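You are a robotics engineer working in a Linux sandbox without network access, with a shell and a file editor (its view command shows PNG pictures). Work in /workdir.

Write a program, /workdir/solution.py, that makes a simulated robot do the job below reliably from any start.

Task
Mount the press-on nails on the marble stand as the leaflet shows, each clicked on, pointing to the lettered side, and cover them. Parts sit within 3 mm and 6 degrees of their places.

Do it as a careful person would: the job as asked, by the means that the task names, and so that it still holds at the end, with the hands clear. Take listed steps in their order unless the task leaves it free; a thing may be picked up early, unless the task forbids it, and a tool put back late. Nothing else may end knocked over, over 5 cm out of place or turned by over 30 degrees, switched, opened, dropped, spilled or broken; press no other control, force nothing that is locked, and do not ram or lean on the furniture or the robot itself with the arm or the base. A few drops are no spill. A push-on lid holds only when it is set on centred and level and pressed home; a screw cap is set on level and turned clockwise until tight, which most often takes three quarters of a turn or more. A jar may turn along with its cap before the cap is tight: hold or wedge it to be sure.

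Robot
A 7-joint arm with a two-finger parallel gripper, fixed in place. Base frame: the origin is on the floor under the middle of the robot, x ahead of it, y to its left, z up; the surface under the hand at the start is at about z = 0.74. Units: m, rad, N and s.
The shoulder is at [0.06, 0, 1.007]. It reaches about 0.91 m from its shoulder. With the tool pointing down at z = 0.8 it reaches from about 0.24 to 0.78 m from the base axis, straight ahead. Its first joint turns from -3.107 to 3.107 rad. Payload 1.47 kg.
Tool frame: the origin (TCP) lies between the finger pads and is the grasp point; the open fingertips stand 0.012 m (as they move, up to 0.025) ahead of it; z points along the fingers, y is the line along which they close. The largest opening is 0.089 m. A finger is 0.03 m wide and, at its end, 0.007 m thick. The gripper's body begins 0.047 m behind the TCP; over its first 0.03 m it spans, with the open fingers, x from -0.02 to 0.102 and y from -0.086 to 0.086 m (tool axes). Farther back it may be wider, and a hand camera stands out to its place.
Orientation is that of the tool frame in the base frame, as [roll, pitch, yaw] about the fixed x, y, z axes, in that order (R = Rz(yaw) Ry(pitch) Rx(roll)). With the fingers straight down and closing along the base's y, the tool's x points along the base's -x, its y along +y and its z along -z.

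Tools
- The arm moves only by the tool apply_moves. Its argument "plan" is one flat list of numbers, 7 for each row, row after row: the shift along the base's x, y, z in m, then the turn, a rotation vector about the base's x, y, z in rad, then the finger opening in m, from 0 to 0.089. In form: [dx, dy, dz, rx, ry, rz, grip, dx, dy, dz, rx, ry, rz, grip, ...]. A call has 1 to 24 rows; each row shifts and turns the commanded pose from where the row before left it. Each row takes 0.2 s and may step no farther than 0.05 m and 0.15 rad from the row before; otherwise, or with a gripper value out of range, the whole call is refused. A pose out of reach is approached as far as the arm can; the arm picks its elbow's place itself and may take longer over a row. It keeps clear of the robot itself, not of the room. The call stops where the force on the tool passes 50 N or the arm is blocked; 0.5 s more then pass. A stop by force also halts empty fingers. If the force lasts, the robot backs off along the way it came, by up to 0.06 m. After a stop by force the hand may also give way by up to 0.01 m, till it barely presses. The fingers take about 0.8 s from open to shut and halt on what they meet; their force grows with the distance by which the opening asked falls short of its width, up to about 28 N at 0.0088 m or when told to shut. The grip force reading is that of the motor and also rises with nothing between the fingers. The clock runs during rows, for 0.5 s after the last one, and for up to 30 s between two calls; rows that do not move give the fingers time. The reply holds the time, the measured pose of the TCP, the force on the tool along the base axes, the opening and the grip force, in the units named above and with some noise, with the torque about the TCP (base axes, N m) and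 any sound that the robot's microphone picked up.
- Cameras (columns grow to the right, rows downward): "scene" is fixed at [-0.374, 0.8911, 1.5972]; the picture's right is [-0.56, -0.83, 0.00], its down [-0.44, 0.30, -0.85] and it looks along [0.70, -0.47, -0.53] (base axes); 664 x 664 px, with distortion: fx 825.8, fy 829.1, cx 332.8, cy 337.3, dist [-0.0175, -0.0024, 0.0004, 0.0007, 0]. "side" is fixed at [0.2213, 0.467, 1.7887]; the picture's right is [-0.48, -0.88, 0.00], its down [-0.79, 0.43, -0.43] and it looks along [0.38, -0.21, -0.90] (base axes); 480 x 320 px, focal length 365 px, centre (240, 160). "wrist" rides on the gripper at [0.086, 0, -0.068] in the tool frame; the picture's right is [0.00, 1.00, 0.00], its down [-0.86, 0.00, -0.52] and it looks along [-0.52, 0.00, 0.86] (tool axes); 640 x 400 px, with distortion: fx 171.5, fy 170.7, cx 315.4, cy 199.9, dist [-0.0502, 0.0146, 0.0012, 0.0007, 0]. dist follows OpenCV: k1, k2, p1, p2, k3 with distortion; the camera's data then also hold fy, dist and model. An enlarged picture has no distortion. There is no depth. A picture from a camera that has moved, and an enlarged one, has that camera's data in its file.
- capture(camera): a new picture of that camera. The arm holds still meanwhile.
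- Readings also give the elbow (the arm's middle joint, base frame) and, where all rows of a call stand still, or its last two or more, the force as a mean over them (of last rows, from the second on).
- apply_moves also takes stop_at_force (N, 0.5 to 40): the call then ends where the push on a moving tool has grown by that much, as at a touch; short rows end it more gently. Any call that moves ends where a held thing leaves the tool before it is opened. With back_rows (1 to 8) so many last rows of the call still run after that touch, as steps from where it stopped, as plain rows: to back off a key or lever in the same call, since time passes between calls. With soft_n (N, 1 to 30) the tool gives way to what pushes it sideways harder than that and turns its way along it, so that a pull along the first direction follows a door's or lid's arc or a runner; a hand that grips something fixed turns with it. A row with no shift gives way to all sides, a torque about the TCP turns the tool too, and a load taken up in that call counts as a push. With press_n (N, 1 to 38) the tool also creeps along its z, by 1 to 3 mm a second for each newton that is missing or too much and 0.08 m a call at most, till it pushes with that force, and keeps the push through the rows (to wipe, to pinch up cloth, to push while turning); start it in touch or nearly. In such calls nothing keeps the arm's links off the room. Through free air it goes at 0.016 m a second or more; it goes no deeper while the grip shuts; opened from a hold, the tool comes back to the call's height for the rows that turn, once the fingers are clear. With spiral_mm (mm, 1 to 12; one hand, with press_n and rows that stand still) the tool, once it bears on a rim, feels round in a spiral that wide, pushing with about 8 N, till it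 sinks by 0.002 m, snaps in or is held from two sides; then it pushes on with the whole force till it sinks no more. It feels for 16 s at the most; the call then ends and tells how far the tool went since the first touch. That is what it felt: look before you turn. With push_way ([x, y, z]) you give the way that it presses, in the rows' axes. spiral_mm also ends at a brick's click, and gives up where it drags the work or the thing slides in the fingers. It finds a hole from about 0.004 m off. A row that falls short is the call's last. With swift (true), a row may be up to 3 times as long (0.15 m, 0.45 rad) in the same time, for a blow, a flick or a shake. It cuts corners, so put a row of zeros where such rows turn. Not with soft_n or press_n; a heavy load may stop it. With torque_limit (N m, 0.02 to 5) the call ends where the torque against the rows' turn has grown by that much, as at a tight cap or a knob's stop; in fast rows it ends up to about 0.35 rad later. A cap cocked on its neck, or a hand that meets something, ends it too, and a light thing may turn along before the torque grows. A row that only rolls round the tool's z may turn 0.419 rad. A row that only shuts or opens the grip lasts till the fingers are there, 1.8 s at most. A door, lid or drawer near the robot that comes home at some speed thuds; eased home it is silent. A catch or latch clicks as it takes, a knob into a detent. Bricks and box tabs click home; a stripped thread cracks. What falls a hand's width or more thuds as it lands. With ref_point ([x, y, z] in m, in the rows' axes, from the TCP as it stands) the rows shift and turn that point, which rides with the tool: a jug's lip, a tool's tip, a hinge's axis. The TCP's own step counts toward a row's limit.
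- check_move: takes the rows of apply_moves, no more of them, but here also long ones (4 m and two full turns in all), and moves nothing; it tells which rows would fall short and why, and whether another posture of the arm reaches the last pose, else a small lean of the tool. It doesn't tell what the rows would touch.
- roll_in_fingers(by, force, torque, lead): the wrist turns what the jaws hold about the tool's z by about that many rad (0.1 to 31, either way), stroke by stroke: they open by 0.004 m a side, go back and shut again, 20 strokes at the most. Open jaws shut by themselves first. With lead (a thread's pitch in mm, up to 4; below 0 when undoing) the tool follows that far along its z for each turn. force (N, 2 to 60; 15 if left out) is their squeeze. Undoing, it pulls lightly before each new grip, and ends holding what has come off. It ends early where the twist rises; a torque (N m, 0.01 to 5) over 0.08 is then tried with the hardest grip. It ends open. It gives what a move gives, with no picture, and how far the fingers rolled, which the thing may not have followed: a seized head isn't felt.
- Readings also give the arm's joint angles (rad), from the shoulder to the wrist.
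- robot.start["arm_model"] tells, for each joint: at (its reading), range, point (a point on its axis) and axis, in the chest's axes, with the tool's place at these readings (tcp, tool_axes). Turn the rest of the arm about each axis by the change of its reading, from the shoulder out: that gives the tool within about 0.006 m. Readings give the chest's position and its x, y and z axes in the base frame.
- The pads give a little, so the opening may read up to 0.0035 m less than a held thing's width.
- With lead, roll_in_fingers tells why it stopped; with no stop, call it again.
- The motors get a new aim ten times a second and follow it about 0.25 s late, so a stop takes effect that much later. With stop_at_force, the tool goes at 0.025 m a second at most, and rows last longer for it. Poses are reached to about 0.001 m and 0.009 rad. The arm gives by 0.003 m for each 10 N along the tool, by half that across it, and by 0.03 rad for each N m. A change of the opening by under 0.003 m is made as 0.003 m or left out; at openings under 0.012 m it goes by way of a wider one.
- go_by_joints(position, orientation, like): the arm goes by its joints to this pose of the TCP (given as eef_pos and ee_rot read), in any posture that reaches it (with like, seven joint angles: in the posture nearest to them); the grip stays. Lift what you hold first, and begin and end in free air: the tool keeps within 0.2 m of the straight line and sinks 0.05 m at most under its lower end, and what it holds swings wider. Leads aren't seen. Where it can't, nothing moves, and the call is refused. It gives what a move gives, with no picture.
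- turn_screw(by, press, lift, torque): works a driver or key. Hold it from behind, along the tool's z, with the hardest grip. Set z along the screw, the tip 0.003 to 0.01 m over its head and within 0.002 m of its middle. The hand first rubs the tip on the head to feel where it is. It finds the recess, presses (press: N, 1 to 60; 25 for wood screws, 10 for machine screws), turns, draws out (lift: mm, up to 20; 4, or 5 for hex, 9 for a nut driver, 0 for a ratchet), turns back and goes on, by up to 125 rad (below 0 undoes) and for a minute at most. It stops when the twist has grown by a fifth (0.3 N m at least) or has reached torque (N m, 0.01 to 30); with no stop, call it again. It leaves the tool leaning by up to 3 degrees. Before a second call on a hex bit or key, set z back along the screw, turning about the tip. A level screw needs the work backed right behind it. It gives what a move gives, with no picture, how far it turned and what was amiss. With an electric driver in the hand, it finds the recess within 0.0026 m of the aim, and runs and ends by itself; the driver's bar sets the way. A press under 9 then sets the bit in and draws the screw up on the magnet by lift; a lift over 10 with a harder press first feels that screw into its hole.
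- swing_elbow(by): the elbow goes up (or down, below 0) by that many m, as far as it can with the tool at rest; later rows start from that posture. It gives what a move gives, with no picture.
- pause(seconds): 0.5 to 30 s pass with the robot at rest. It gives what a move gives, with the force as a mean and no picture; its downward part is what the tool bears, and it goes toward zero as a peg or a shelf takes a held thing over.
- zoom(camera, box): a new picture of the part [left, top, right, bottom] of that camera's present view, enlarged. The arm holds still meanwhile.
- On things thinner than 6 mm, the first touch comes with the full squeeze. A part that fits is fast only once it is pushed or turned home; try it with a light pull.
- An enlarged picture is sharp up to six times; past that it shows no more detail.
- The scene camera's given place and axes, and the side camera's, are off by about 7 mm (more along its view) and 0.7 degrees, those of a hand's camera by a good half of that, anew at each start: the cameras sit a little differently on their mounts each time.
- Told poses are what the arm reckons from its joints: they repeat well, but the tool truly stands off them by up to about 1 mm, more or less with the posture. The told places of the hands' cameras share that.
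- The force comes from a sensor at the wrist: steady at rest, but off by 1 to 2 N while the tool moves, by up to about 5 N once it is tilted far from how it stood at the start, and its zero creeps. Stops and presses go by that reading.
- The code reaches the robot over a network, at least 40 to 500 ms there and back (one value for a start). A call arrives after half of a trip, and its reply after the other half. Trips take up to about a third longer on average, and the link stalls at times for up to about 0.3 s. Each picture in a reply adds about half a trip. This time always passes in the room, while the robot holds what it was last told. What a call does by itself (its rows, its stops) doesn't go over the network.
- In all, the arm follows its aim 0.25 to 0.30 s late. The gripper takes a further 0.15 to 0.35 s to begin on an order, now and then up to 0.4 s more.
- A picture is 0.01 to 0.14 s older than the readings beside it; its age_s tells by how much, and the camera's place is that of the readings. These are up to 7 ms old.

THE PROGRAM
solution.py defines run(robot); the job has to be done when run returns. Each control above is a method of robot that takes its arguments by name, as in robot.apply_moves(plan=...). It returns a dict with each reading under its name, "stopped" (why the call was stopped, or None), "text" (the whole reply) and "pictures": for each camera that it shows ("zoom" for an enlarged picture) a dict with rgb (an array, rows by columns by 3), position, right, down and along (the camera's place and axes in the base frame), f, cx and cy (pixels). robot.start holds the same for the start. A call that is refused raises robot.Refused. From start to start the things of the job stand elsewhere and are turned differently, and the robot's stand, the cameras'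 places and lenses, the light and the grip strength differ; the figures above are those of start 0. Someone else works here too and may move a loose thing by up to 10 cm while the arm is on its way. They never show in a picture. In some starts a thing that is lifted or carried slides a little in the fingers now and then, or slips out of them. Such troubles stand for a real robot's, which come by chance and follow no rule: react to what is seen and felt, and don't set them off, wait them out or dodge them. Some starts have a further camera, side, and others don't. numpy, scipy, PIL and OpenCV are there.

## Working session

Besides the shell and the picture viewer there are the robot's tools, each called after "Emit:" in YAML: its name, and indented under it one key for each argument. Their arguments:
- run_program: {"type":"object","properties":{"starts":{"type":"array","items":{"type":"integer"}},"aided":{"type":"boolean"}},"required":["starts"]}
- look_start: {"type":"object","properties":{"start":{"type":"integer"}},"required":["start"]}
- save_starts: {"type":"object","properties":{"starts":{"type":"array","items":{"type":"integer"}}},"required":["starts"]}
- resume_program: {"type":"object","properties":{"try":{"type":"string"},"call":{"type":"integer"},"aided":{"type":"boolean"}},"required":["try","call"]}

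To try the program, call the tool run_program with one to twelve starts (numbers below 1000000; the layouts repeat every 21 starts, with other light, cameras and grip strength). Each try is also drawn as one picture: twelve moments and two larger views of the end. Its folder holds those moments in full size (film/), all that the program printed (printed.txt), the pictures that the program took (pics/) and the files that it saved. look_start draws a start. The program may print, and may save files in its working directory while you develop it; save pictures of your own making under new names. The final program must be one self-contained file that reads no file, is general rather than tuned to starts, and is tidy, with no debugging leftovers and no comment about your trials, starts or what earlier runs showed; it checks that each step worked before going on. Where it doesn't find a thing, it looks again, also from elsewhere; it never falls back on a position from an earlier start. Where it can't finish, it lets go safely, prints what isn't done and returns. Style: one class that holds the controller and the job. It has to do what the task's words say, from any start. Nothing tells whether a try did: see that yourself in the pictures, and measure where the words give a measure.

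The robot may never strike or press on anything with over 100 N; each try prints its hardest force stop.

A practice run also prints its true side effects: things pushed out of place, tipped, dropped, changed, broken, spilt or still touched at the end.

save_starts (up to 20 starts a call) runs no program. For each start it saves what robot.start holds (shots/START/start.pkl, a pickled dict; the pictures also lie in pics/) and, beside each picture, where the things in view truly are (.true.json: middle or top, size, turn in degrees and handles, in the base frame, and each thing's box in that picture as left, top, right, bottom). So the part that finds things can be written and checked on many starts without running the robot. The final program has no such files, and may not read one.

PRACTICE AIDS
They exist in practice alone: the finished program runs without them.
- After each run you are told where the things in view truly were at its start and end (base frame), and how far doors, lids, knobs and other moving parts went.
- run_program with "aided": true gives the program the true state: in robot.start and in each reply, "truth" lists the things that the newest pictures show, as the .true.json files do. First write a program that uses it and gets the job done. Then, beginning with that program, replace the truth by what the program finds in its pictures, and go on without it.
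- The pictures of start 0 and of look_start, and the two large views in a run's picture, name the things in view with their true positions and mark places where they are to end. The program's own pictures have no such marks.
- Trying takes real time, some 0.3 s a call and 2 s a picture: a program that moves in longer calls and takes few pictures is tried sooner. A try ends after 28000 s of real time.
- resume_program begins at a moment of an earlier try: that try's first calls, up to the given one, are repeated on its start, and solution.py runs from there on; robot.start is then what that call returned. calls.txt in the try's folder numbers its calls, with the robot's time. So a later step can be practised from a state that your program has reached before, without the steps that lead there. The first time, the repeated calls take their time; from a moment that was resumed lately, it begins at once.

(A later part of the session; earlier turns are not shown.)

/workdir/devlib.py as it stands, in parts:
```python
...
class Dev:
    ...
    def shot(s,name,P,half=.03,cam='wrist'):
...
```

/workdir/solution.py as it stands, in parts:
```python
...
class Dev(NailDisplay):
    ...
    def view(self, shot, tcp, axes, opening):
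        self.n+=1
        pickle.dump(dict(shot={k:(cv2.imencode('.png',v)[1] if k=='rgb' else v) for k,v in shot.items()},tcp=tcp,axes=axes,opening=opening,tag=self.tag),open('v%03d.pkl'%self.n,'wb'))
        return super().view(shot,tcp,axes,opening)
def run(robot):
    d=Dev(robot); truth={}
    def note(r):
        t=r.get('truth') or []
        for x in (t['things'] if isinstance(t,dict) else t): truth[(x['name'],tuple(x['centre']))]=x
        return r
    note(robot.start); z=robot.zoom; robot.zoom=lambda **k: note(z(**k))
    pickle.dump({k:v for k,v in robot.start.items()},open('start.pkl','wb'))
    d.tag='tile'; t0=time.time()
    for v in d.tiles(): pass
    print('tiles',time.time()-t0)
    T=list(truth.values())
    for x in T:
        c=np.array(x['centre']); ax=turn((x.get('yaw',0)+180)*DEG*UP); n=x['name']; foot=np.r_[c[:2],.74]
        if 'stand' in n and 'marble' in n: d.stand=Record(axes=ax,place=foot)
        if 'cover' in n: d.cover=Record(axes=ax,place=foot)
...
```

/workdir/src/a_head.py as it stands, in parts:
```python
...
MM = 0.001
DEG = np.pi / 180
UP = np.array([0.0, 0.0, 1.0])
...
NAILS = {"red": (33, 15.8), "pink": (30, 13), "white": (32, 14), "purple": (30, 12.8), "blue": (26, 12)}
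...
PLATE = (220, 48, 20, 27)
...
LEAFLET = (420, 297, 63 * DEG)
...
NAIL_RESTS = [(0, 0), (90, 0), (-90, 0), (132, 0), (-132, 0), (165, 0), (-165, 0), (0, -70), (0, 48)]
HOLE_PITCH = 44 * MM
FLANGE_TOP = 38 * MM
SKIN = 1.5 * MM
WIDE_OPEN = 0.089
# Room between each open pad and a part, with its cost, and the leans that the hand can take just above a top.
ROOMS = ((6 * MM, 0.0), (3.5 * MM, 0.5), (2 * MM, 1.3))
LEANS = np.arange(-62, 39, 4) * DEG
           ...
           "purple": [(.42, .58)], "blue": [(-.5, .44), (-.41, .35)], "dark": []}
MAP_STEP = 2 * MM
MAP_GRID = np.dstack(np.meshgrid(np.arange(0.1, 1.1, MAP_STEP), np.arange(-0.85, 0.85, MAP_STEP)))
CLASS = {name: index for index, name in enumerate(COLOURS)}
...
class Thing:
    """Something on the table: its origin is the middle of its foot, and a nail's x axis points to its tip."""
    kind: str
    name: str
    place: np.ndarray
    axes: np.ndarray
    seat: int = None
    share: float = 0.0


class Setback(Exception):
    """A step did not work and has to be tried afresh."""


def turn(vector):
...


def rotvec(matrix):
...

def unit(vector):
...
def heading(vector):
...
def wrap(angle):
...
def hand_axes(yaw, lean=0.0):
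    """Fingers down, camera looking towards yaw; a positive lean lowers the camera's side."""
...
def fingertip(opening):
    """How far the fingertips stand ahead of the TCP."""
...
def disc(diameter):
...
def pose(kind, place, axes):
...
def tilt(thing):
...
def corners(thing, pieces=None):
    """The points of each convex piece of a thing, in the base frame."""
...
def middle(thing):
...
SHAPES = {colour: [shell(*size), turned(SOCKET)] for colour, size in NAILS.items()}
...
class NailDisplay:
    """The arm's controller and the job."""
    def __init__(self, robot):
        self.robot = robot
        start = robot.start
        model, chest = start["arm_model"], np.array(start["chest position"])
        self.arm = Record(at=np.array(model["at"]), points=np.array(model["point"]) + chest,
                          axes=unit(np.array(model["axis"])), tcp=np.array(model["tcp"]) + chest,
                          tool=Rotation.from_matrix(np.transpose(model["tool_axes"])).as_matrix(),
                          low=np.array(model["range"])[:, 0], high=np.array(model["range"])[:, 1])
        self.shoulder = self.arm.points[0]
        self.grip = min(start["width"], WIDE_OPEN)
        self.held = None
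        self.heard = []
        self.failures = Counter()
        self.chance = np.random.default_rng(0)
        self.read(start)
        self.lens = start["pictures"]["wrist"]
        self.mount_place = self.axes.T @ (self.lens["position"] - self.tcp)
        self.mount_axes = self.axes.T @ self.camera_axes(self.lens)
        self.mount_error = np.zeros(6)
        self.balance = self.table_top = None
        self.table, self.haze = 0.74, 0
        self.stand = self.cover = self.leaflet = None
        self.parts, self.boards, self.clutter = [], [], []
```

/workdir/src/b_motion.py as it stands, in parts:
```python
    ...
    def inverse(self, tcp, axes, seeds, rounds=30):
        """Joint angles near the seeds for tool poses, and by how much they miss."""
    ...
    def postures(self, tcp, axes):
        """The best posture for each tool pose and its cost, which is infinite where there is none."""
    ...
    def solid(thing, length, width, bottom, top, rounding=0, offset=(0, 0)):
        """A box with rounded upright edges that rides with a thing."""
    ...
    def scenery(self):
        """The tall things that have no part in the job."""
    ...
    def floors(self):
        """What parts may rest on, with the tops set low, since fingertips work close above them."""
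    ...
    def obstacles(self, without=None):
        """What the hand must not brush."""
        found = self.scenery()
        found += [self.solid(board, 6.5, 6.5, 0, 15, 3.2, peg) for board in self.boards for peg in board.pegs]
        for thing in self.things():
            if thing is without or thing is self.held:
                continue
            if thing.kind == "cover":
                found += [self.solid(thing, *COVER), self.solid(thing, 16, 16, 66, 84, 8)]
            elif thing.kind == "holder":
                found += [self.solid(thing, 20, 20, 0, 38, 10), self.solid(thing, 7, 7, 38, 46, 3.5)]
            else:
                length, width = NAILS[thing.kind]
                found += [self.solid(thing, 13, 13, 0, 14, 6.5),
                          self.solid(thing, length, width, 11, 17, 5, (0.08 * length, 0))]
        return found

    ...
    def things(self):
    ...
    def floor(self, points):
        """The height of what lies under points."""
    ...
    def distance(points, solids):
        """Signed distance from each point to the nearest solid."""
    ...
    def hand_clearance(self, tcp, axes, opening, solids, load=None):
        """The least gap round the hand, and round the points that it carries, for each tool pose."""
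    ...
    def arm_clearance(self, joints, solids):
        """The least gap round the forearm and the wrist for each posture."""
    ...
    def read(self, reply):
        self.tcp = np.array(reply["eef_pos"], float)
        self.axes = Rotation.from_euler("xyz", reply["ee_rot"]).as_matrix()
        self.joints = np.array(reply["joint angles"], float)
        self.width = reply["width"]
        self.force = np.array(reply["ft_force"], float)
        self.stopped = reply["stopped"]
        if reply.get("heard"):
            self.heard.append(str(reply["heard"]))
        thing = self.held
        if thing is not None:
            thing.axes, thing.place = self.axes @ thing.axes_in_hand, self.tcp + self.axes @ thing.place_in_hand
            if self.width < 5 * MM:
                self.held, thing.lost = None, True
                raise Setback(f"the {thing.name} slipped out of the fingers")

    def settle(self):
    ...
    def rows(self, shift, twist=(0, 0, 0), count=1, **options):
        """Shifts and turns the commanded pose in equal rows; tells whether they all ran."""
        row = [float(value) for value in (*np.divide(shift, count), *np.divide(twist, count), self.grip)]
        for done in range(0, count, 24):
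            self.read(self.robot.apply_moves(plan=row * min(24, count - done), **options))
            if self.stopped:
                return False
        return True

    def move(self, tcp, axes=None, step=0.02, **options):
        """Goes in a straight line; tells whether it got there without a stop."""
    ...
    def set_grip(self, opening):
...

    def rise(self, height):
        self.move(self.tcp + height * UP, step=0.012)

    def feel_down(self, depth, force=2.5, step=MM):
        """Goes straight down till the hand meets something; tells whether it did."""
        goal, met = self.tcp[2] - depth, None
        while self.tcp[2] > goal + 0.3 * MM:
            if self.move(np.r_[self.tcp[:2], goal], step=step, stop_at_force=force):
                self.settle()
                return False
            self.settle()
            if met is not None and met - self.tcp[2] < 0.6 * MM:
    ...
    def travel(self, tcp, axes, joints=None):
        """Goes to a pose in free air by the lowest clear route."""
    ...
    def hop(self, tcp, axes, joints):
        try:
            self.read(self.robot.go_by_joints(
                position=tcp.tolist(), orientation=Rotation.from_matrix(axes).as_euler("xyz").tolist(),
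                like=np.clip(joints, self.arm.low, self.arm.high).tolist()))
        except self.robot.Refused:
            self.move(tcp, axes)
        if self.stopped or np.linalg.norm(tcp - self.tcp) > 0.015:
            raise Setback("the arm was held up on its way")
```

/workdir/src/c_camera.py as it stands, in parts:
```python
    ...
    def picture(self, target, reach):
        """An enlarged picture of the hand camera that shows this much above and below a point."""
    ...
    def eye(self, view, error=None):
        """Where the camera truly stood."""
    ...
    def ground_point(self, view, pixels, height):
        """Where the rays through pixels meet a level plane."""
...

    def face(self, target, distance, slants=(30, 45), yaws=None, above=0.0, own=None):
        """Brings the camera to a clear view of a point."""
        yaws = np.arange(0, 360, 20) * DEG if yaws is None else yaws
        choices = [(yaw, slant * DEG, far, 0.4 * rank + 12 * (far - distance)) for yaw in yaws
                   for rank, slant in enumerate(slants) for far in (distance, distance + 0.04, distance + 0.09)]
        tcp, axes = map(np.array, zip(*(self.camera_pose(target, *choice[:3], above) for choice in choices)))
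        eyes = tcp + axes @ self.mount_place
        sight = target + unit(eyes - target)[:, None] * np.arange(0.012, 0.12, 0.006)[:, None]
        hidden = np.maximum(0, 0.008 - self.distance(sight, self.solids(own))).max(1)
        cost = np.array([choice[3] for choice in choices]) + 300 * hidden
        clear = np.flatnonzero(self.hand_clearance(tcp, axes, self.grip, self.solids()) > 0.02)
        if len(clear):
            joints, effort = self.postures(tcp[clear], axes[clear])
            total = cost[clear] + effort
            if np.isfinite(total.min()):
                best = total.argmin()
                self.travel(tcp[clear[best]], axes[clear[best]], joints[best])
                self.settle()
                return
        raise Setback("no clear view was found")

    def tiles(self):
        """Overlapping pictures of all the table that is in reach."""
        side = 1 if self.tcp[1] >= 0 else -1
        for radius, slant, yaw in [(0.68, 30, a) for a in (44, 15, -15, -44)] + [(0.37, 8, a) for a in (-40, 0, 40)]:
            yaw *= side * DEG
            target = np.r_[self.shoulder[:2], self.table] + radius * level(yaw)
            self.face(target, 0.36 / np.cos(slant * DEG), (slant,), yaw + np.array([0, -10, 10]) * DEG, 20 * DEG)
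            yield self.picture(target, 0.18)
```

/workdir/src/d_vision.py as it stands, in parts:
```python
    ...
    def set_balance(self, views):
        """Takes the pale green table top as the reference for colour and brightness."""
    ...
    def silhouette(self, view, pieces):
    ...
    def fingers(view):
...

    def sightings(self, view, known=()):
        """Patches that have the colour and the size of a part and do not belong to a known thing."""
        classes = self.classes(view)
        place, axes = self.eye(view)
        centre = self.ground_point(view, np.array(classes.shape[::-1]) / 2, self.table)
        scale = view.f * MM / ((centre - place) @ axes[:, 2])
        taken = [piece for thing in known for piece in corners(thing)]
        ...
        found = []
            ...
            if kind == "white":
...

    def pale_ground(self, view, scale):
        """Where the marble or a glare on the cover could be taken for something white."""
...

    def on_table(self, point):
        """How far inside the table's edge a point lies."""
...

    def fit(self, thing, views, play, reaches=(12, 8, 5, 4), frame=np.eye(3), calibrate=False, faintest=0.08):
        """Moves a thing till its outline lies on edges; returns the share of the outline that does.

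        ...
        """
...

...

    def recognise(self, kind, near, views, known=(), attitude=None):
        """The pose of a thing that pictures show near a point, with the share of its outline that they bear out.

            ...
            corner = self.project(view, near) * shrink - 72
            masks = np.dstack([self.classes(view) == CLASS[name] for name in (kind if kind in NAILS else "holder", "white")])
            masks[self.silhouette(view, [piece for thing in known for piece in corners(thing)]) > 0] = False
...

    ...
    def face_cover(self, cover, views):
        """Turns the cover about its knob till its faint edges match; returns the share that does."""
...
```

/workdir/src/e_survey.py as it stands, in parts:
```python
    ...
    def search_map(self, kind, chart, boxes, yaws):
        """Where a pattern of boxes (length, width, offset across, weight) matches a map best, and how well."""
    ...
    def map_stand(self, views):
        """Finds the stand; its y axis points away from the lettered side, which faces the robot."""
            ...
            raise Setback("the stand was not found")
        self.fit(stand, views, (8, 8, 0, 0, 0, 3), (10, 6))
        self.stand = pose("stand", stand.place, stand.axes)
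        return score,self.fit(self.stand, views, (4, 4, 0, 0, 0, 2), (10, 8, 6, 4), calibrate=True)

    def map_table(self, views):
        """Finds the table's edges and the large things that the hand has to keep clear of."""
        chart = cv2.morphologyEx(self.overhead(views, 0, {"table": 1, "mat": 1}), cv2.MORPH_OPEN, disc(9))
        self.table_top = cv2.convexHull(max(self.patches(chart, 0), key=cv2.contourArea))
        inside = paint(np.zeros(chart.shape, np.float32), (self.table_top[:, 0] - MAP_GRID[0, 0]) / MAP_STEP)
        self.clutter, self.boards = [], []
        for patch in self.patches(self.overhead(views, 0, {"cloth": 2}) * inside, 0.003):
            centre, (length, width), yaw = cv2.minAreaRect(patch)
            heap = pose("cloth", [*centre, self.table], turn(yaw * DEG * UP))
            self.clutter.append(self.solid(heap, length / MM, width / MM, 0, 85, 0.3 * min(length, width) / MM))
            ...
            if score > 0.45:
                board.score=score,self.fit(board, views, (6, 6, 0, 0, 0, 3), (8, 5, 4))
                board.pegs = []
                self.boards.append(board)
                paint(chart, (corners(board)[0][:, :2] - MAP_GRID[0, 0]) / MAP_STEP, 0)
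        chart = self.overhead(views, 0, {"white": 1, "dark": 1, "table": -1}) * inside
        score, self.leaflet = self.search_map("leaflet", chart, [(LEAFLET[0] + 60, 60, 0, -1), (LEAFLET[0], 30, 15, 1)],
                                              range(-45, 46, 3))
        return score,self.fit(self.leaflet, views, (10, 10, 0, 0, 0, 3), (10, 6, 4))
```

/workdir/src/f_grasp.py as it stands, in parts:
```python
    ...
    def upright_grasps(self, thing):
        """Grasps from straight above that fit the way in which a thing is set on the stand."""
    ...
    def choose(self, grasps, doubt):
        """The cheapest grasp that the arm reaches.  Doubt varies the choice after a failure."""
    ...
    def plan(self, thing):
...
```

View /workdir/m.png

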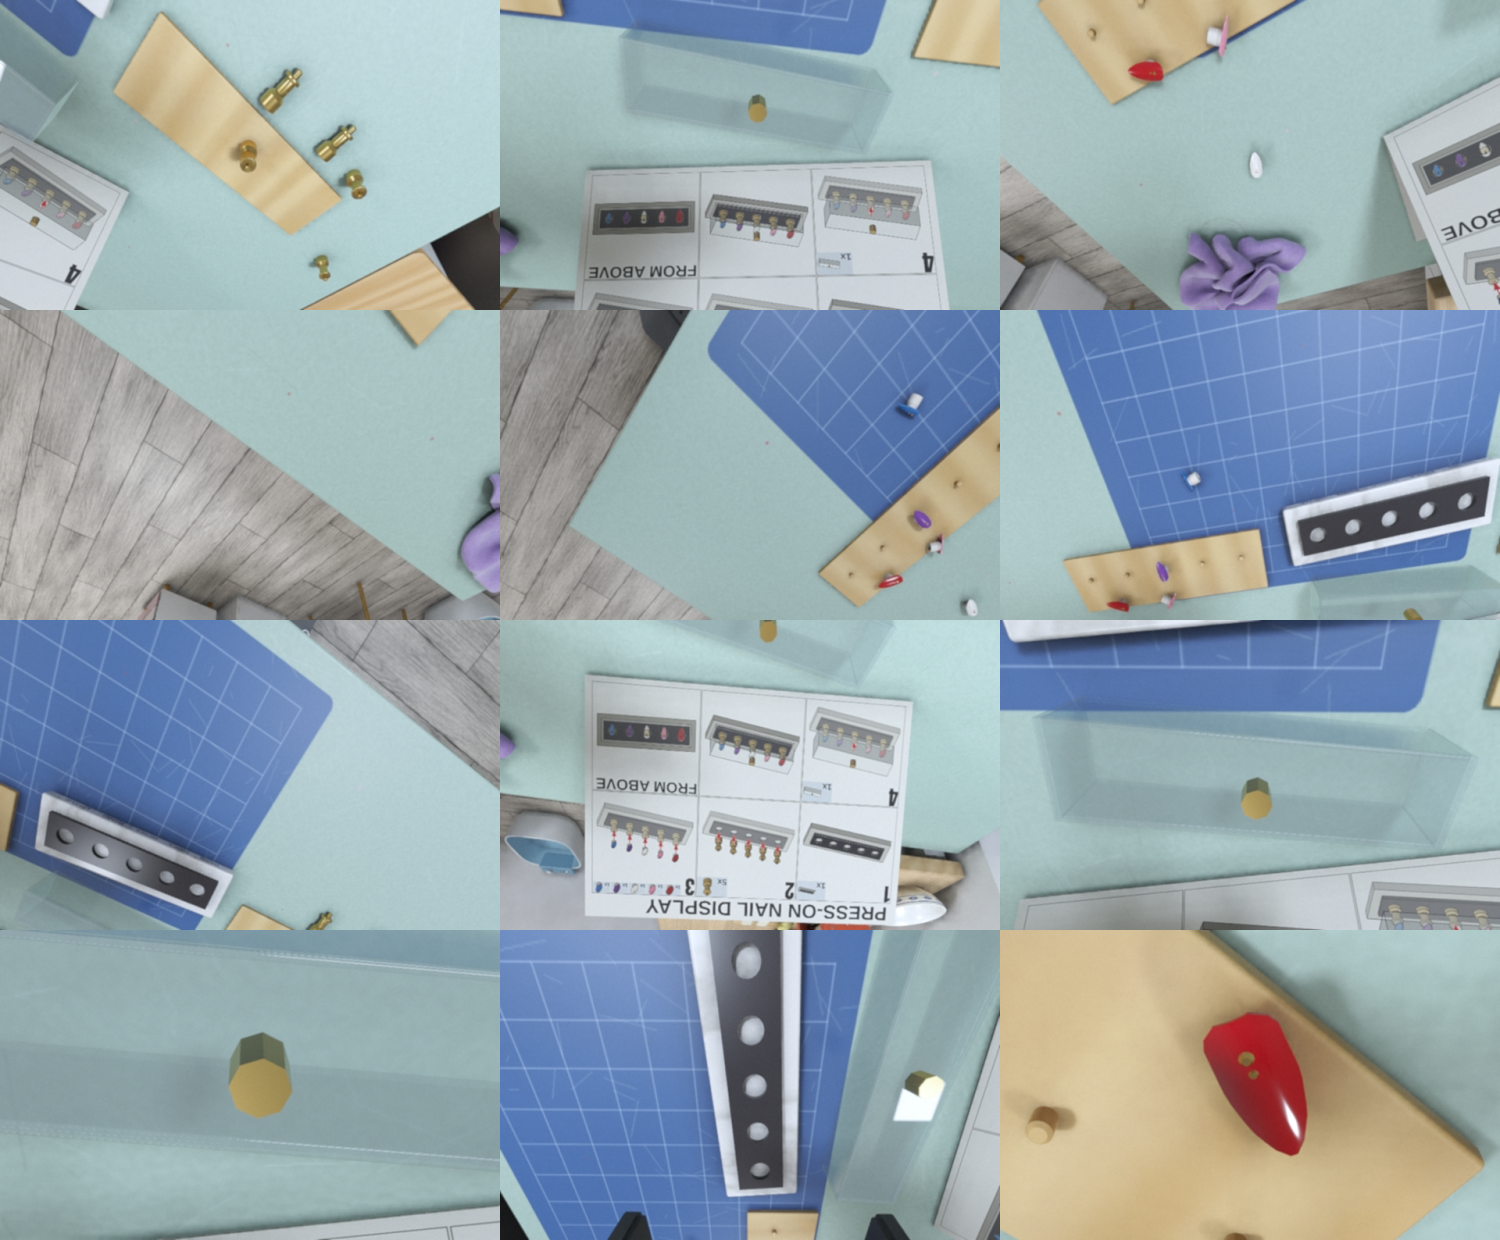

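```bash
cd /workdir; cp -r src src_v0
python3 - <<'EOF'
import re
def sub(f,a,b,n=1):
    s=open(f).read(); assert s.count(a)>=1,(f,a); open(f,'w').write(s.replace(a,b) if n==0 else s.replace(a,b,n))
A='src/a_head.py'
sub(A,'''    seat: int = None
    share: float = 0.0
''','''    share: float = 0.0
    seat: int = None
    clicked: bool = False
    place_in_hand: np.ndarray = None
    axes_in_hand: np.ndarray = None
''')
sub(A,'''HOLE_PITCH = 44 * MM
FLANGE_TOP = 38 * MM
''','''HOLE_PITCH = 44 * MM
SEATS = dict(zip(NAILS, range(-2, 3)), cover=0)
PEGS = [(55 * i, -12) for i in range(-2, 3)]
# Heights on the stand, in mm: of the foot of a seated thing, and of the rim on which it stops when it is set off centre.
FITS = {"holder": (20, 27), "cover": (20, 27), **dict.fromkeys(NAILS, (58, 66))}
''')
sub(A,'''MAP_STEP = 2 * MM
''','''# How things show in a picture: colour, thinnest stripe (mm), least and most area (square mm), height (mm).
LOOKS = {"cover": ("holder", 2, 100, 700, 75), "holder": ("holder", 2, 50, 2500, 22),
         **{kind: (kind, 1.5, 14, 700, 12) for kind in ("red", "purple", "pink", "blue")},
         "white": ("white", 5, 50, 700, 10)}
MAP_STEP = 2 * MM
''')
sub(A,'''        self.balance = self.table_top = None
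        self.table, self.haze = 0.74, 0
        self.stand = self.cover = self.leaflet = None
''','''        self.balance = self.dim = self.table_top = None
        self.table, self.haze = 0.74, 0
        self.calibrated = False
        self.stand = self.cover = self.leaflet = self.last_seen = None
''')
sub(A,'''        self.heard = []
        self.failures = Counter()
''','''        self.snapped = False
        self.task, self.failures = None, Counter()
''')
B='src/b_motion.py'
sub(B,'''        if reply.get("heard"):
            self.heard.append(str(reply["heard"]))
''','''        self.snapped |= any(sound in str(reply.get("heard")) for sound in ("snap", "click"))
''')
sub(B,'''                self.held, thing.lost = None, True
                raise Setback(f"the {thing.name} slipped out of the fingers")
''','''                raise self.lose(thing, "slipped out of the fingers")
''')
sub(B,'''        found += [self.solid(board, 6.5, 6.5, 0, 15, 3.2, peg) for board in self.boards for peg in board.pegs]
''','''        nails = [part.place for part in self.parts if part.kind in NAILS and part.seat is None]
        if nails and self.boards:
            board = min(self.boards, key=lambda board: np.linalg.norm(nails - board.place, axis=1).min())
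            found += [self.solid(board, 6.5, 6.5, 0, 15, 3.2, peg) for peg in PEGS]
''')
sub(B,'''    def rise(self, height):
        self.move(self.tcp + height * UP, step=0.012)
''','''    def rise(self, height):
        self.move(self.tcp + height * UP, step=0.012)

    def stand_clear(self, opening):
        """Rises as far as the fingers need to move freely, and sets them."""
        spots = self.tcp + np.arange(0, 0.2, 0.01)[:, None] * UP
        axes, solids = np.array([self.axes] * len(spots)), self.solids()
        gap = np.min([self.hand_clearance(spots, axes, span, solids) for span in np.linspace(self.width, opening, 4)], 0)
        self.move(spots[np.minimum(gap, 0.012).argmax()], step=0.012)
        self.set_grip(opening)
''')
C='src/c_camera.py'
sub(C,'self.distance(sight, self.solids(own))','self.distance(sight, self.solids()[1:])')
sub(C,'yaws=None, above=0.0, own=None):','yaws=None, above=0.0):')
sub(C,'''    def tiles(self):
        """Overlapping pictures of all the table that is in reach."""
        side = 1 if self.tcp[1] >= 0 else -1
        for radius, slant, yaw in [(0.68, 30, a) for a in (44, 15, -15, -44)] + [(0.37, 8, a) for a in (-40, 0, 40)]:
            yaw *= side * DEG
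''','''    def sidestep(self):
        """Shifts the camera for the second picture of a pair."""
        spots = self.tcp + np.array([0.06 * side * self.axes[:, 1] + rise * UP for rise in (0.01, 0.05) for side in (1, -1)])
        axes, solids = np.array([self.axes] * len(spots)), self.solids()
        joints, miss = self.inverse(spots, axes, [self.joints] * len(spots))
        gap = np.minimum(self.hand_clearance(spots, axes, self.grip, solids), self.arm_clearance(joints, solids))
        free = (gap > 0.012) & (miss < MM)
        if not free.any():
            raise Setback("there was no room for a second picture")
        self.move(spots[free.argmax()])
        self.settle()

    def tiles(self):
        """Overlapping pictures of all the table that is in reach, from other places after a search in vain."""
        side = 1 if self.tcp[1] >= 0 else -1
        for radius, slant, yaw in [(0.68, 30, a) for a in (44, 15, -15, -44)] + [(0.37, 8, a) for a in (-40, 0, 40)]:
            if self.failures["search"]:
                radius, slant, yaw = np.array([radius, slant, 1.25 * yaw]) + self.chance.uniform(-1, 1, 3) * (0.06, 8, 12)
            yaw *= side * DEG
''')
D='src/d_vision.py'
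s=open(D).read(); i=s.index('    def sightings('); j=s.index('    def pale_ground(')
s=s[:i]+'''    def known(self, without=None):
        return [thing for thing in self.things() + [self.leaflet] if thing is not without]

    def sightings(self, view):
        """Patches that have the colour and the size of a part and do not belong to a known thing."""
        classes = self.classes(view)
        place, axes = self.eye(view)
        centre = self.ground_point(view, np.array(classes.shape[::-1]) / 2, self.table)
        scale = view.f * MM / ((centre - place) @ axes[:, 2])
        taken = [piece for thing in self.known() for piece in corners(thing)]
        taken = self.silhouette(view, self.fingers(view)) | cv2.dilate(self.silhouette(view, taken), disc(3 * scale))
        found = []
        for kind, (colour, thin, least, most, height) in LOOKS.items():
            mask = ((classes == CLASS[colour]) & (taken == 0)).astype(np.uint8)
            if kind == "white":
                mask[self.pale_ground(view, scale) > 0] = 0
            mask = cv2.morphologyEx(cv2.morphologyEx(mask, cv2.MORPH_OPEN, disc(thin * scale)),
                                    cv2.MORPH_CLOSE, disc(5 * scale))
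            _, _, stats, centres = cv2.connectedComponentsWithStats(mask)
            for area, pixel in zip(stats[1:, cv2.CC_STAT_AREA], centres[1:]):
                point = self.ground_point(view, pixel, self.table + height * MM)
                area = area * ((point - place) @ axes[:, 2] / view.f / MM) ** 2
                fringe = kind in NAILS and any(other.kind in NAILS and other.kind != kind and other.area > 0.1 * area
                                               and np.linalg.norm(other.place - point) < 0.018 for other in found)
                if least < area < most and not fringe and self.on_table(point) > 0.012 \\
                        and self.distance(point, self.scenery()) > -0.005:
                    found.append(Record(kind=kind, place=point, eye=place, ray=unit(point - place), area=area))
        return found

'''+s[j:]
s=s.replace('''for name in (kind if kind in NAILS else "holder", "white")])''','''for name in (LOOKS[kind][0], "white")])''')
open(D,'w').write(s+'\n')
E='src/e_survey.py'
sub(E,'        return score,self.fit(self.stand,','        self.fit(self.stand,')
sub(E,'''                board.score=score,self.fit(board, views, (6, 6, 0, 0, 0, 3), (8, 5, 4))
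                board.pegs = []
''','''                self.fit(board, views, (6, 6, 0, 0, 0, 3), (8, 5, 4))
''')
sub(E,'''        score, self.leaflet = self.search_map("leaflet", chart, [(LEAFLET[0] + 60, 60, 0, -1), (LEAFLET[0], 30, 15, 1)],
                                              range(-45, 46, 3))
        return score,self.fit(''','''        _, self.leaflet = self.search_map("leaflet", chart, [(LEAFLET[0] + 60, 60, 0, -1), (LEAFLET[0], 30, 15, 1)],
                                          range(-45, 46, 3))
        self.fit(''')
sub(E,'''        self.fit(stand, views, (8, 8, 0, 0, 0, 3), (10, 6))
        self.stand = pose("stand", stand.place, stand.axes)
        self.fit(self.stand, views, (4, 4, 0, 0, 0, 2), (10, 8, 6, 4), calibrate=True)
''','''        self.fit(stand, views, (8, 8, 0, 0, 0, 3), (10, 6))
        stand = pose("stand", stand.place, stand.axes)
        self.fit(stand, views, (4, 4, 0, 0, 0, 2), (10, 8, 6, 4), calibrate=not self.calibrated)
        self.place_stand(stand)

    def place_stand(self, stand):
        """Takes a new pose for the stand, and for all that sits on it."""
        for thing in self.things():
            if thing.seat is not None:
                twist = stand.axes @ self.stand.axes.T
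                thing.place, thing.axes = stand.place + twist @ (thing.place - self.stand.place), twist @ thing.axes
        self.stand = stand
''')
F='src/f_grasp.py'
s=open(F).read(); open(F,'w').write(s.rstrip('\n')+'\n')
EOF
cat > src/g_find.py <<'EOF'

    # ---- Finding the things

    def over_stand(self, along, height, yaw=0.0):
        """Brings the TCP to a height over the plate, with the camera on the lettered side."""
        stand = self.stand
        self.travel(stand.place + stand.axes @ (along, 0, PLATE[3] * MM + height),
                    hand_axes(heading(stand.axes[:, 1]) + yaw))
        self.settle()

    def calibrate(self):
        """Feels the height of the plate, then learns from pictures of it how the camera sits on its mount."""
        self.stand_clear(0)
        self.over_stand(HOLE_PITCH / 2, 0.11)
        self.reach(self.tcp - 0.072 * UP)
        if not self.feel_down(0.026):
            raise Setback("the stand was not felt")
        self.table = self.stand.place[2] = self.tcp[2] - fingertip(0) - PLATE[3] * MM
        self.stand_clear(WIDE_OPEN)
        views = []
        for along, height, yaw in ((0, 100, 0), (0, 100, -80), (0, 100, -40), (0, 100, 40), (0, 100, 80), (70, 100, 0),
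                                   (-70, 100, 0), (0, 200, 0)):
            self.over_stand(along * MM, height * MM, yaw * DEG)
            views.append(self.picture(self.stand.place + PLATE[3] * MM * UP, 0.09))
        if self.fit(self.stand, views, (4, 4, 0, 0, 0, 2), (20, 14, 10, 7, 5, 4, 4), calibrate=True) < 0.6:
            raise Setback("the stand was not seen clearly")
        self.calibrated = True
        return views

    def survey(self):
        """Maps the whole table; returns the pictures."""
        self.haze = 90
        self.stand_clear(WIDE_OPEN)
        views = list(self.tiles())
        if self.balance is None:
            self.set_balance(views)
        self.map_table(views)
        self.map_stand(views)
        if self.calibrated:
            return views
        closer = self.calibrate()
        self.map_table(views)
        return views + closer[-1:]

    def missing(self):
        wanted = Counter(holder=len(NAILS), **dict.fromkeys(SEATS, 1))
        return wanted - Counter(thing.kind for thing in self.things())

    def lose(self, thing, reason):
        """Forgets where a thing is, so that it is looked for; returns the setback."""
        self.held = None
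        self.last_seen = np.r_[thing.place[:2], self.table]
        if thing is self.cover:
            self.cover = None
        else:
            self.parts.remove(thing)
        return Setback(f"the {thing.name} {reason}")

    def search(self):
        """Looks for what is missing: round the place where it was last seen, or else all over the table."""
        near, self.last_seen = self.last_seen, None
        if near is None:
            views = self.survey()
        else:
            self.haze = 50 if self.cover else 90
            self.stand_clear(WIDE_OPEN)
            self.face(near, 0.3, (15, 30, 45))
            views = [self.picture(near, 0.14)]
        if self.cover is None:
            self.examine(views, ["cover"], lambda seen: np.linalg.norm(seen.place - self.stand.place))
        if self.cover:
            self.haze = 50
            self.examine(views, ["holder"], lambda seen: (seen.area < 200, -heading(seen.place)))
            self.examine(views, list(NAILS), lambda seen: (seen.kind == "white", -seen.area))
        if near is None and self.missing():
            raise Setback("not found: " + ", ".join(self.missing()))

    def examine(self, views, kinds, order):
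        """Inspects the sightings of some kinds in turn, till none of these kinds is missing."""
        visited = []
        for seen in sorted((seen for view in views for seen in self.sightings(view) if seen.kind in kinds), key=order):
            wanted = [kind for kind in kinds if kind in self.missing()]
            settled = visited + [middle(thing) for thing in self.things() if thing.kind in kinds and thing.seat is None]
            if not wanted or seen.kind not in wanted + ["white"] or any(
                    np.linalg.norm(np.cross(place - seen.eye, seen.ray)) < 0.012 for place in settled):
                continue
            visited.append(seen.place)
            try:
                self.inspect(wanted, seen.place)
            except Setback:
                self.stand_clear(WIDE_OPEN)

    def inspect(self, kinds, near):
        """Looks closely at a point, from several sides if need be, and takes note of the thing that is there."""
        yaws = np.arange(0, 360, 20) * DEG
        for _ in range(3):
            self.face(near, 0.17, (30, 45, 58), yaws)
            yaws = yaws[np.abs(wrap(yaws - heading(-self.axes[:, 0]))) > 45 * DEG]
            views, found = [], []
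            for reach in (0.045, 0.035):
                if views:
                    self.sidestep()
                views.append(self.picture(near, reach))
                misses = [(np.linalg.norm(np.cross(near - seen.eye, seen.ray)), seen)
                          for seen in self.sightings(views[-1]) if seen.kind in kinds or seen.kind == "white" and kinds[0] in NAILS]
                if misses and min(miss for miss, _ in misses) < 0.03:
                    found.append(min(misses, key=lambda pair: pair[0])[1])
                    across = [np.eye(3) - np.outer(seen.ray, seen.ray) for seen in found]
                    near = near + np.linalg.solve(sum(across) + 0.01 * np.eye(3),
                                                  sum(part @ (seen.eye - near) for part, seen in zip(across, found)))
                if not found:
                    return
            guesses = [self.recognise(kind, near, views, self.known()) for kind in kinds
                       if any(seen.kind in (kind, "white") for seen in found)]
            thing = max(guesses, key=lambda guess: guess.share)
            if thing.share > 0.55 and self.note(thing, views):
                return

    def note(self, thing, views):
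        """Rests a thing that was found on what bears it and adds it to those known; tells whether it is sound."""
        centre = middle(thing)
        upright = tilt(thing) < 7 * DEG
        if upright:
            thing.axes = turn(heading(thing.axes[:, 0]) * UP)
            thing.place += centre - middle(thing)
        points = np.vstack(corners(thing, SHAPES["case"] if thing.kind == "cover" else None))
        gap = (points[:, 2] - self.floor(points)).min()
        if abs(gap) < 3 * MM:
            thing.place[2] -= gap
            self.fit(thing, views, (2, 2, 0, 0, 0, 3), (8, 5, 4))
        if thing.kind == "cover":
            if self.face_cover(thing, [self.picture(thing.place + 0.035 * UP, 0.1)]) < 0.45:
                return False
            self.cover = thing
        else:
            self.parts.append(thing)
        for seat in self.free_seats(thing.kind):
            if upright and np.linalg.norm(thing.place - self.goal(thing.kind, seat).place) < 3 * MM:
                thing.seat = seat
        return True
EOF
cat > src/h_job.py <<'EOF'

    # ---- Handling

    def hold(self, thing):
        self.held = thing
        thing.axes_in_hand, thing.place_in_hand = self.axes.T @ thing.axes, self.axes.T @ (thing.place - self.tcp)

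    def hand_pose(self, place, axes):
        """The tool pose at which the held thing has this pose."""
        tool = axes @ self.held.axes_in_hand.T
        return place - tool @ self.held.place_in_hand, tool

    def pick(self, thing, grasp):
        """Checks from just above that a thing is still there, comes down round it and grips it."""
        if grasp is None:
            raise self.lose(thing, "offers no grasp")
        self.stand_clear(grasp.opening)
        above = grasp.tcp + (np.ptp(np.vstack(corners(thing))[:, 2]) + 0.015) * UP
        self.travel(above, grasp.axes, self.inverse(above[None], grasp.axes[None], grasp.joints[None])[0][0])
        self.settle()
        now = self.look_again(thing)
        twist = now.axes @ thing.axes.T
        if now.share < 0.45 or np.linalg.norm(middle(now) - middle(thing)) > 4 * MM or abs(rotvec(twist)[2]) > 12 * DEG:
            raise self.lose(thing, "is no longer where it was")
        tcp, axes = now.place + twist @ (grasp.tcp - thing.place), twist @ grasp.axes
        thing.place, thing.axes = now.place, now.axes
        self.come_down(thing, tcp, axes)
        self.set_grip(0)
        if self.width < 5 * MM or grasp.put is None and abs(self.width - grasp.width) > 3.5 * MM:
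            self.set_grip(grasp.opening)
            raise self.lose(thing, "was not gripped well")
        thing.place = thing.place + axes[:, 1] * ((self.tcp - tcp) @ axes[:, 1])
        if thing.kind == "holder" and grasp.put is None:
            thing.axes = self.axes @ hand_axes(np.pi / 2).T
        self.hold(thing)

    def look_again(self, thing):
        """Where one close picture shows a thing whose height and attitude are known."""
        return self.recognise(thing.kind, middle(thing), [self.picture(middle(thing), 0.032)], [], thing.axes)

    def come_down(self, thing, tcp, axes):
        """Lowers the open fingers round a thing.  Close over a floor, they feel for it and take their height from it."""
        gap = self.hand_clearance(tcp[None], axes[None], self.grip, self.floors())[0] - SKIN
        try:
            self.reach(np.r_[tcp[:2], self.tcp[2] - 8 * MM], axes)
            self.reach(tcp + 5 * MM * UP, axes)
        except Setback:
            raise self.lose(thing, "was in the way of the fingers") from None
        if self.feel_down(self.tcp[2] - tcp[2] + (gap + 3 * MM) * (gap < 2.5 * MM)):
            if self.tcp[2] > tcp[2] + 2 * MM:
                raise self.lose(thing, "was in the way of the fingers")
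            thing.place[2] += self.tcp[2] + gap - tcp[2]
            tcp[2] = self.tcp[2] + gap
        if self.tcp[2] < tcp[2] - 0.4 * MM:
            self.reach(tcp, axes)

    def release(self, room):
        """Opens the fingers by some room on each side and lifts them off the thing."""
        thing, self.held = self.held, None
        self.set_grip(self.width + 2 * room)
        self.rise(np.ptp(np.vstack(corners(thing))[:, 2]) + 0.012)
        self.settle()

    def set_aside(self, lean):
        """Sets the held thing down on a free part of the table, with the hand at a lean."""
        thing, load = self.held, self.load()
        others = self.solids()[1:]
        spots = np.array([(x, y, self.table + 5 * MM) for x in np.arange(0.3, 0.52, 0.03) for y in np.arange(-0.3, 0.5, 0.04)])
        room = np.minimum(self.distance(spots, others), [self.on_table(spot) for spot in spots])
        cost = 40 * np.maximum(0, 0.09 - room) + np.linalg.norm(spots - (thing.place + self.stand.place) / 2, axis=1)
        choices = [(rank, yaw) for rank in cost.argsort()[:6] for yaw in np.arange(0, 360, 30) * DEG]
        axes = np.array([hand_axes(yaw, lean) for _, yaw in choices])
        points = load @ axes.transpose(0, 2, 1)
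        tcp = np.array([spots[rank] for rank, _ in choices]) - points.mean(1)
        tcp[:, 2] = self.table - points[..., 2].min(1)
        gap = self.hand_clearance(tcp, axes, self.width + 0.02, others, load)
        joints, effort = self.postures(tcp + 0.025 * UP, axes)
        total = effort + self.postures(tcp, axes)[1] + [4 * cost[rank] for rank, _ in choices] + 1000 * (gap < 0.012)
        best = total.argmin()
        if total[best] > 500:
            raise Setback("there was no room to set a thing down")
        self.travel(tcp[best] + 0.025 * UP, axes[best], joints[best])
        self.reach(tcp[best] + 0.01 * UP, axes[best])
        self.put_down(0.025)

    def put_down(self, depth):
        """Lowers the held thing till it touches, lets go and forgets its pose, which it may change as it settles."""
        thing = self.held
        self.feel_down(depth)
        self.release(0.01)
        self.lose(thing, "was put down")
        return thing

    # ---- Mounting

    def goal(self, kind, seat):
        stand = self.stand
        return pose(kind, stand.place + stand.axes @ (seat * HOLE_PITCH, 0, FITS[kind][0] * MM),
                    stand.axes @ turn(-np.pi / 2 * UP * (kind in NAILS)))

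    def free_seats(self, kind):
        taken = [thing.seat for thing in self.things() if thing.kind == kind]
        return [seat for seat in (range(2, -3, -1) if kind == "holder" else [SEATS[kind]]) if seat not in taken]

    def look_at_stand(self):
        stand = pose("stand", self.stand.place, self.stand.axes)
        view = self.picture(stand.place + PLATE[3] * MM * UP, 0.085)
        if self.fit(stand, [view], (3, 3, 0, 0, 0, 2), (14, 10, 7, 5, 4)) < 0.4:
            self.stand_moved = True
            raise Setback("the stand is no longer where it was")
        self.place_stand(stand)

    def look_in_hand(self):
        """Measures how the held thing sits in the fingers."""
        thing = self.held
        view = self.picture(middle(thing), 0.03)
        now = self.recognise(thing.kind, middle(thing), [view], [], thing.axes)
        now.share = self.fit(now, [view], (3, 1, 0, 0, 5, 5 * (thing.kind != "holder")), (8, 6, 5, 4), self.axes)
        if thing.kind == "cover":
            now.share = min(now.share, self.face_cover(now, [self.picture(now.place + 0.03 * UP, 0.09)]))
        if now.share < 0.4:
            raise Setback(f"the {thing.name} has turned in the fingers")
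        thing.place, thing.axes = now.place, now.axes
        self.hold(thing)
        return view

    def line_up(self, seat):
        """The pose that the held thing is to take, from pictures that show it together with its place."""
        kind = self.held.kind
        self.look_at_stand()
        view = self.look_in_hand()
        goal = self.goal(kind, seat)
        if kind in NAILS:
            holder = self.goal("holder", seat)
            if self.fit(holder, [view], (1, 1, 0, 0, 0, 0), (12, 8, 6, 4)) < 0.35:
                self.parts = [part for part in self.parts if (part.kind, part.seat) != ("holder", seat)]
                raise Setback("a holder has left its hole")
            goal.place[:2] = holder.place[:2]
        return goal

    def insert(self, seat):
        """Lowers the held thing into its seat.  Where it stops on the rim, that tells how deep it sits in the hand."""
        thing = self.held
        depth = (FITS[thing.kind][1] - FITS[thing.kind][0]) * MM
        goal = self.goal(thing.kind, seat)
        self.travel(*self.hand_pose(np.r_[goal.place[:2], self.table + 0.095], goal.axes))
        self.settle()
        goal = self.line_up(seat)
        self.reach(*self.hand_pose(goal.place + (depth + 6 * MM) * UP, goal.axes))
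        for offset in ((0, 0), (0, 0), (0, 1), (0, -1), (1, 0), (-1, 0), (0, 2), (0, -2)):
            goal = self.line_up(seat)
            aim = goal.place + self.stand.axes[:, :2] @ offset * MM
            self.reach(*self.hand_pose(aim + (depth + 2.5 * MM) * UP, goal.axes))
            self.snapped = False
            self.feel_down(depth + 7 * MM, force=7)
            height = thing.place[2] - goal.place[2]
            if height < depth / 2:
                return
            thing.place[2] += depth - height
            self.hold(thing)
            self.rise(6 * MM)
            self.settle()
        raise Setback(f"the {thing.name} does not go in")

    def press(self):
        """Pushes down harder and harder till a snap is heard; tells whether it was."""
        for force in (15, 23, 31, 38):
            if self.snapped:
                break
            self.settle()
            rest = self.force[2]
            self.rows(-(0.7 * force + 3) * MM * UP, count=24, stop_at_force=force)
            for _ in range(4):
                self.settle()
                if self.force[2] < rest + 2.5:
                    break
                self.rows(0.45 * MM * (self.force[2] - rest) * UP, count=2)
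        return self.snapped

    def confirm(self, thing):
        """Checks that a thing sits at its place."""
        goal = self.goal(thing.kind, thing.seat)
        now = self.look_again(pose(thing.kind, goal.place, thing.axes))
        if now.share < 0.45 or np.linalg.norm(now.place - goal.place) > 2.5 * MM:
            raise self.lose(thing, "does not sit at its place")
        thing.place, thing.axes = now.place, now.axes

    def mount(self, thing):
        """Brings a thing to its seat or, if it cannot be taken the right way, stands it up for the next time."""
        grasp = self.plan(thing)
        self.pick(thing, grasp)
        self.rise(0.025)
        if grasp.put is not None:
            self.failures[thing.kind] += 0.25
            self.set_aside(grasp.put)
            self.inspect_again(thing)
            return
        seat = self.free_seats(thing.kind)[0]
        self.insert(seat)
        thing.clicked = thing.kind in NAILS and self.press()
        thing.seat = seat
        self.release(4 * MM)
        self.confirm(thing)

    def inspect_again(self, thing):
        self.haze = 50
        self.stand_clear(WIDE_OPEN)
        self.inspect([thing.kind], middle(thing))

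    def push_home(self, nail):
        """Clicks a nail on with the shut fingertips."""
        self.stand_clear(0)
        self.over_stand(nail.seat * HOLE_PITCH, nail.place[2] - self.table + 0.01 + fingertip(0))
        self.look_at_stand()
        self.confirm(nail)
        self.reach(nail.place + (0.021 + fingertip(0)) * UP)
        self.snapped = False
        nail.clicked = self.feel_down(0.01) and (self.press() or True)
        self.rise(0.025)
        self.settle()
        self.confirm(nail)

    def askew(self, nail):
        return abs(wrap(heading(nail.axes[:, 0]) - heading(-self.stand.axes[:, 1]))) > 3.5 * DEG

    def straighten(self, nail):
        """Turns a mounted nail till it points to the lettered side."""
        self.failures[nail.kind] += 0.5
        self.pick(nail, self.choose(self.upright_grasps(nail), 0))
        self.look_in_hand()
        self.reach(*self.hand_pose(nail.place, self.goal(nail.kind, nail.seat).axes))
        self.release(4 * MM)
        self.confirm(nail)

    # ---- The job

    def undone(self):
        nails = {part.kind: part for part in self.parts if part.kind in NAILS and part.seat is not None}
        lacking = [f"{len(self.free_seats('holder'))} holders are not in their holes"] * bool(self.free_seats("holder"))
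        for kind in NAILS:
            if kind not in nails:
                lacking.append(f"the {kind} nail is not mounted")
            elif not nails[kind].clicked or self.askew(nails[kind]):
                lacking.append(f"the {kind} nail is not clicked on straight")
        return lacking + ["the cover is not on"] * bool(self.free_seats("cover"))

    def step(self):
        """Does the next thing in the leaflet's order: holders, nails, cover."""
        if self.missing() or self.stand_moved:
            self.task = "search"
            self.search()
            self.stand_moved = False
            return
        self.haze, self.last_seen = 0, None
        for nail in self.parts:
            if nail.kind in NAILS and nail.seat is not None and (not nail.clicked or self.askew(nail)):
                self.task = nail.kind
                (self.straighten if nail.clicked else self.push_home)(nail)
                return
        loose = [thing for thing in self.things() if thing.seat is None]
        thing = min(loose, key=lambda thing: (
            {"holder": 0, "cover": 2}.get(thing.kind, 1),
            (tilt(thing) > 7 * DEG) + np.linalg.norm(thing.place - self.shoulder)
            + 3 * int(self.failures[thing.kind]) * self.chance.random()))
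        self.task = thing.kind
        self.mount(thing)

    def let_go(self):
        """Sets down what the hand still holds."""
        for attempt in (lambda: (self.rise(0.03), self.set_aside(0.0)), lambda: self.put_down(0.15)):
            try:
                if self.held:
                    attempt()
            except Setback as setback:
                print(f"Setback: {setback}.")

    def work(self):
        while self.undone() and max(self.failures.values(), default=0) < 9:
            try:
                self.step()
            except (Setback, self.robot.Refused) as setback:
                print(f"Setback: {setback}.")
                self.failures[self.task] += 1
                self.let_go()
        self.haze = 150
        self.stand_clear(WIDE_OPEN)
        print("Not done: " + "; ".join(self.undone()) + "." if self.undone() else "The nails are mounted and covered.")


def run(robot):
    NailDisplay(robot).work()
EOF
sed -i 's/        self.calibrated = False/        self.calibrated = self.stand_moved = False/' src/a_head.py
cat > src/dev_log.py <<'EOF'


import pickle, time, traceback
np.set_printoptions(suppress=True, linewidth=200, precision=2)
def brief(x):
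    if isinstance(x, Thing):
        return '<%s %s rpy%s s%.2f%s>' % (x.kind, (x.place*1e3).round(1), Rotation.from_matrix(x.axes).as_euler('xyz', degrees=True).round(1), x.share, '' if x.seat is None else ' seat%d' % x.seat)
    if isinstance(x, Record):
        if hasattr(x, 'rgb'): return 'v%d' % x.n
        if hasattr(x, 'put'): return 'grasp(w%.1f o%.1f tcp%s lean%.0f put%s c%.1f)' % (x.width*1e3, x.opening*1e3, (x.tcp*1e3).round(1), -np.degrees(np.arcsin(x.axes[2,0])), None if x.put is None else round(x.put/DEG), x.cost)
        return 'rec'
    if isinstance(x, np.ndarray): return str((x*1e3).round(1)) if x.shape == (3,) else 'arr'
    if isinstance(x, (list, tuple)): return '[' + ' '.join(brief(y) for y in x[:3]) + (' ..]' if len(x) > 3 else ']')
    if isinstance(x, float): return '%.4g' % x
    return str(x) if not callable(x) else 'fn'
class Dev(NailDisplay):
    n = 0; depth = 0; t = 0; calls = 0; quiet = 0
    out = None
    def log(self, *a):
        if Dev.out is None: Dev.out = open('log.txt', 'w')
        print('%6.1f #%d %s' % (self.t, self.calls, ' ' * self.depth), *a, file=Dev.out, flush=True)
    def read(self, reply):
        self.t = reply.get('time', 0)
        if reply.get('heard') or reply.get('stopped'): self.log('!', reply.get('heard'), reply.get('stopped'), (np.array(reply['eef_pos'])*1e3).round(1), np.array(reply['ft_force']), 'w%.1f' % (reply['width']*1e3))
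        super().read(reply)
    def view(self, shot, tcp, axes, opening):
        self.n += 1
        held = self.held and pose(self.held.kind, self.held.place, self.held.axes)
        pickle.dump(dict(shot={k: (cv2.imencode('.png', v)[1] if k == 'rgb' else v) for k, v in shot.items()}, tcp=tcp, axes=axes, opening=opening, tag=self.task, truth=self.truth,
                         state=dict({k: getattr(self, k) for k in 'balance dim table_top table mount_error clutter haze'.split()},
                                    **{k: (lambda x: x and vars(x))(getattr(self, k)) for k in ('stand', 'cover', 'leaflet', 'held')},
                                    **{k: [vars(x) for x in getattr(self, k)] for k in ('parts', 'boards')})), open('v%03d.pkl' % self.n, 'wb'))
        v = super().view(shot, tcp, axes, opening); v.n = self.n
        return v
    def fit(self, thing, views, play, *a, **k):
        before = pose(thing.kind, thing.place, thing.axes)
        share = super().fit(thing, views, play, *a, **k)
        if not self.quiet:
            self.log('fit', thing.kind, brief(views), 's%.2f' % share, 'd', ((thing.place - before.place)*1e3).round(2), (rotvec(thing.axes @ before.axes.T)/DEG).round(2), *(['mount', self.mount_error/np.repeat([MM, DEG], 3)] if k.get('calibrate') else []))
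        return share
    def recognise(self, kind, near, views, known=(), attitude=None):
        self.quiet += 1; r = super().recognise(kind, near, views, known, attitude); self.quiet -= 1
        self.log('recognise', brief(views), brief(r), 'd', ((middle(r) - near)*1e3).round(2), '' if attitude is None else 'dyaw %.1f' % (rotvec(r.axes @ attitude.T)[2]/DEG))
        return r
    def hold(self, thing):
        super().hold(thing); self.log('hold', (thing.place_in_hand*1e3).round(2), 'w%.1f' % (self.width*1e3), brief(thing))
    def reach(self, tcp, axes=None):
        super().reach(tcp, axes); self.log('reach', (tcp*1e3).round(1), 'err', ((self.tcp - tcp)*1e3).round(2), '' if axes is None else (rotvec(self.axes @ axes.T)/DEG).round(2))
    def feel_down(self, depth, force=2.5, step=MM):
        a = self.tcp; r = super().feel_down(depth, force, step); self.log('feel_down %.1f' % (depth*1e3), r, ((self.tcp - a)*1e3).round(2), self.force); return r
def traced(name):
    plain = getattr(Dev, name)
    def f(self, *a, **k):
        self.log(name, *[brief(x) for x in a]); self.depth += 1; t0 = time.process_time()
        try:
            r = plain(self, *a, **k)
            if r is not None and name not in ('survey', 'calibrate', 'look_in_hand'): self.log('->', brief(r), 'cpu %.1f' % (time.process_time() - t0))
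            return r
        except Setback as e:
            self.log('SETBACK', e); raise
        finally: self.depth -= 1
    setattr(Dev, name, f)
for name in 'survey calibrate search inspect note plan pick release set_aside insert line_up press confirm mount push_home straighten let_go'.split(): traced(name)
def run(robot):
    pickle.dump(dict(robot.start), open('start.pkl', 'wb'))
    Dev.truth = None
    d = Dev(robot)
    def counted(name):
        plain = getattr(robot, name)
        def f(**k):
            try: r = plain(**k)
            except robot.Refused as e: d.log('REFUSED', name, str(e)[:200]); raise
            d.calls += 1
            if name == 'zoom': d.truth = r.get('truth')
            return r
        setattr(robot, name, f)
    for name in ('apply_moves', 'go_by_joints', 'pause', 'zoom'): counted(name)
    try: d.work()
    except Exception: print(traceback.format_exc()[-700:])
    print('t %.0f calls %d pics %d cpu %.0f' % (d.t, d.calls, d.n, time.process_time()))
EOF
cat > build.sh <<'EOF'
#!/bin/sh
cd /workdir; cat src/a_head.py > _s.py; echo >> _s.py
cat src/b_motion.py src/c_camera.py src/d_vision.py src/e_survey.py src/f_grasp.py src/g_find.py src/h_job.py >> _s.py
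if [ "$1" = dev ]; then cat _s.py src/dev_log.py $2 > solution.py; else cp _s.py solution.py; fi
python3 -c "import solution"; wc -l solution.py
EOF
chmod +x build.sh; ./build.sh dev; python3 -m pyflakes solution.py 2>&1 | head
```

```text
1569 solution.py
python3.13: No module named pyflakes
```

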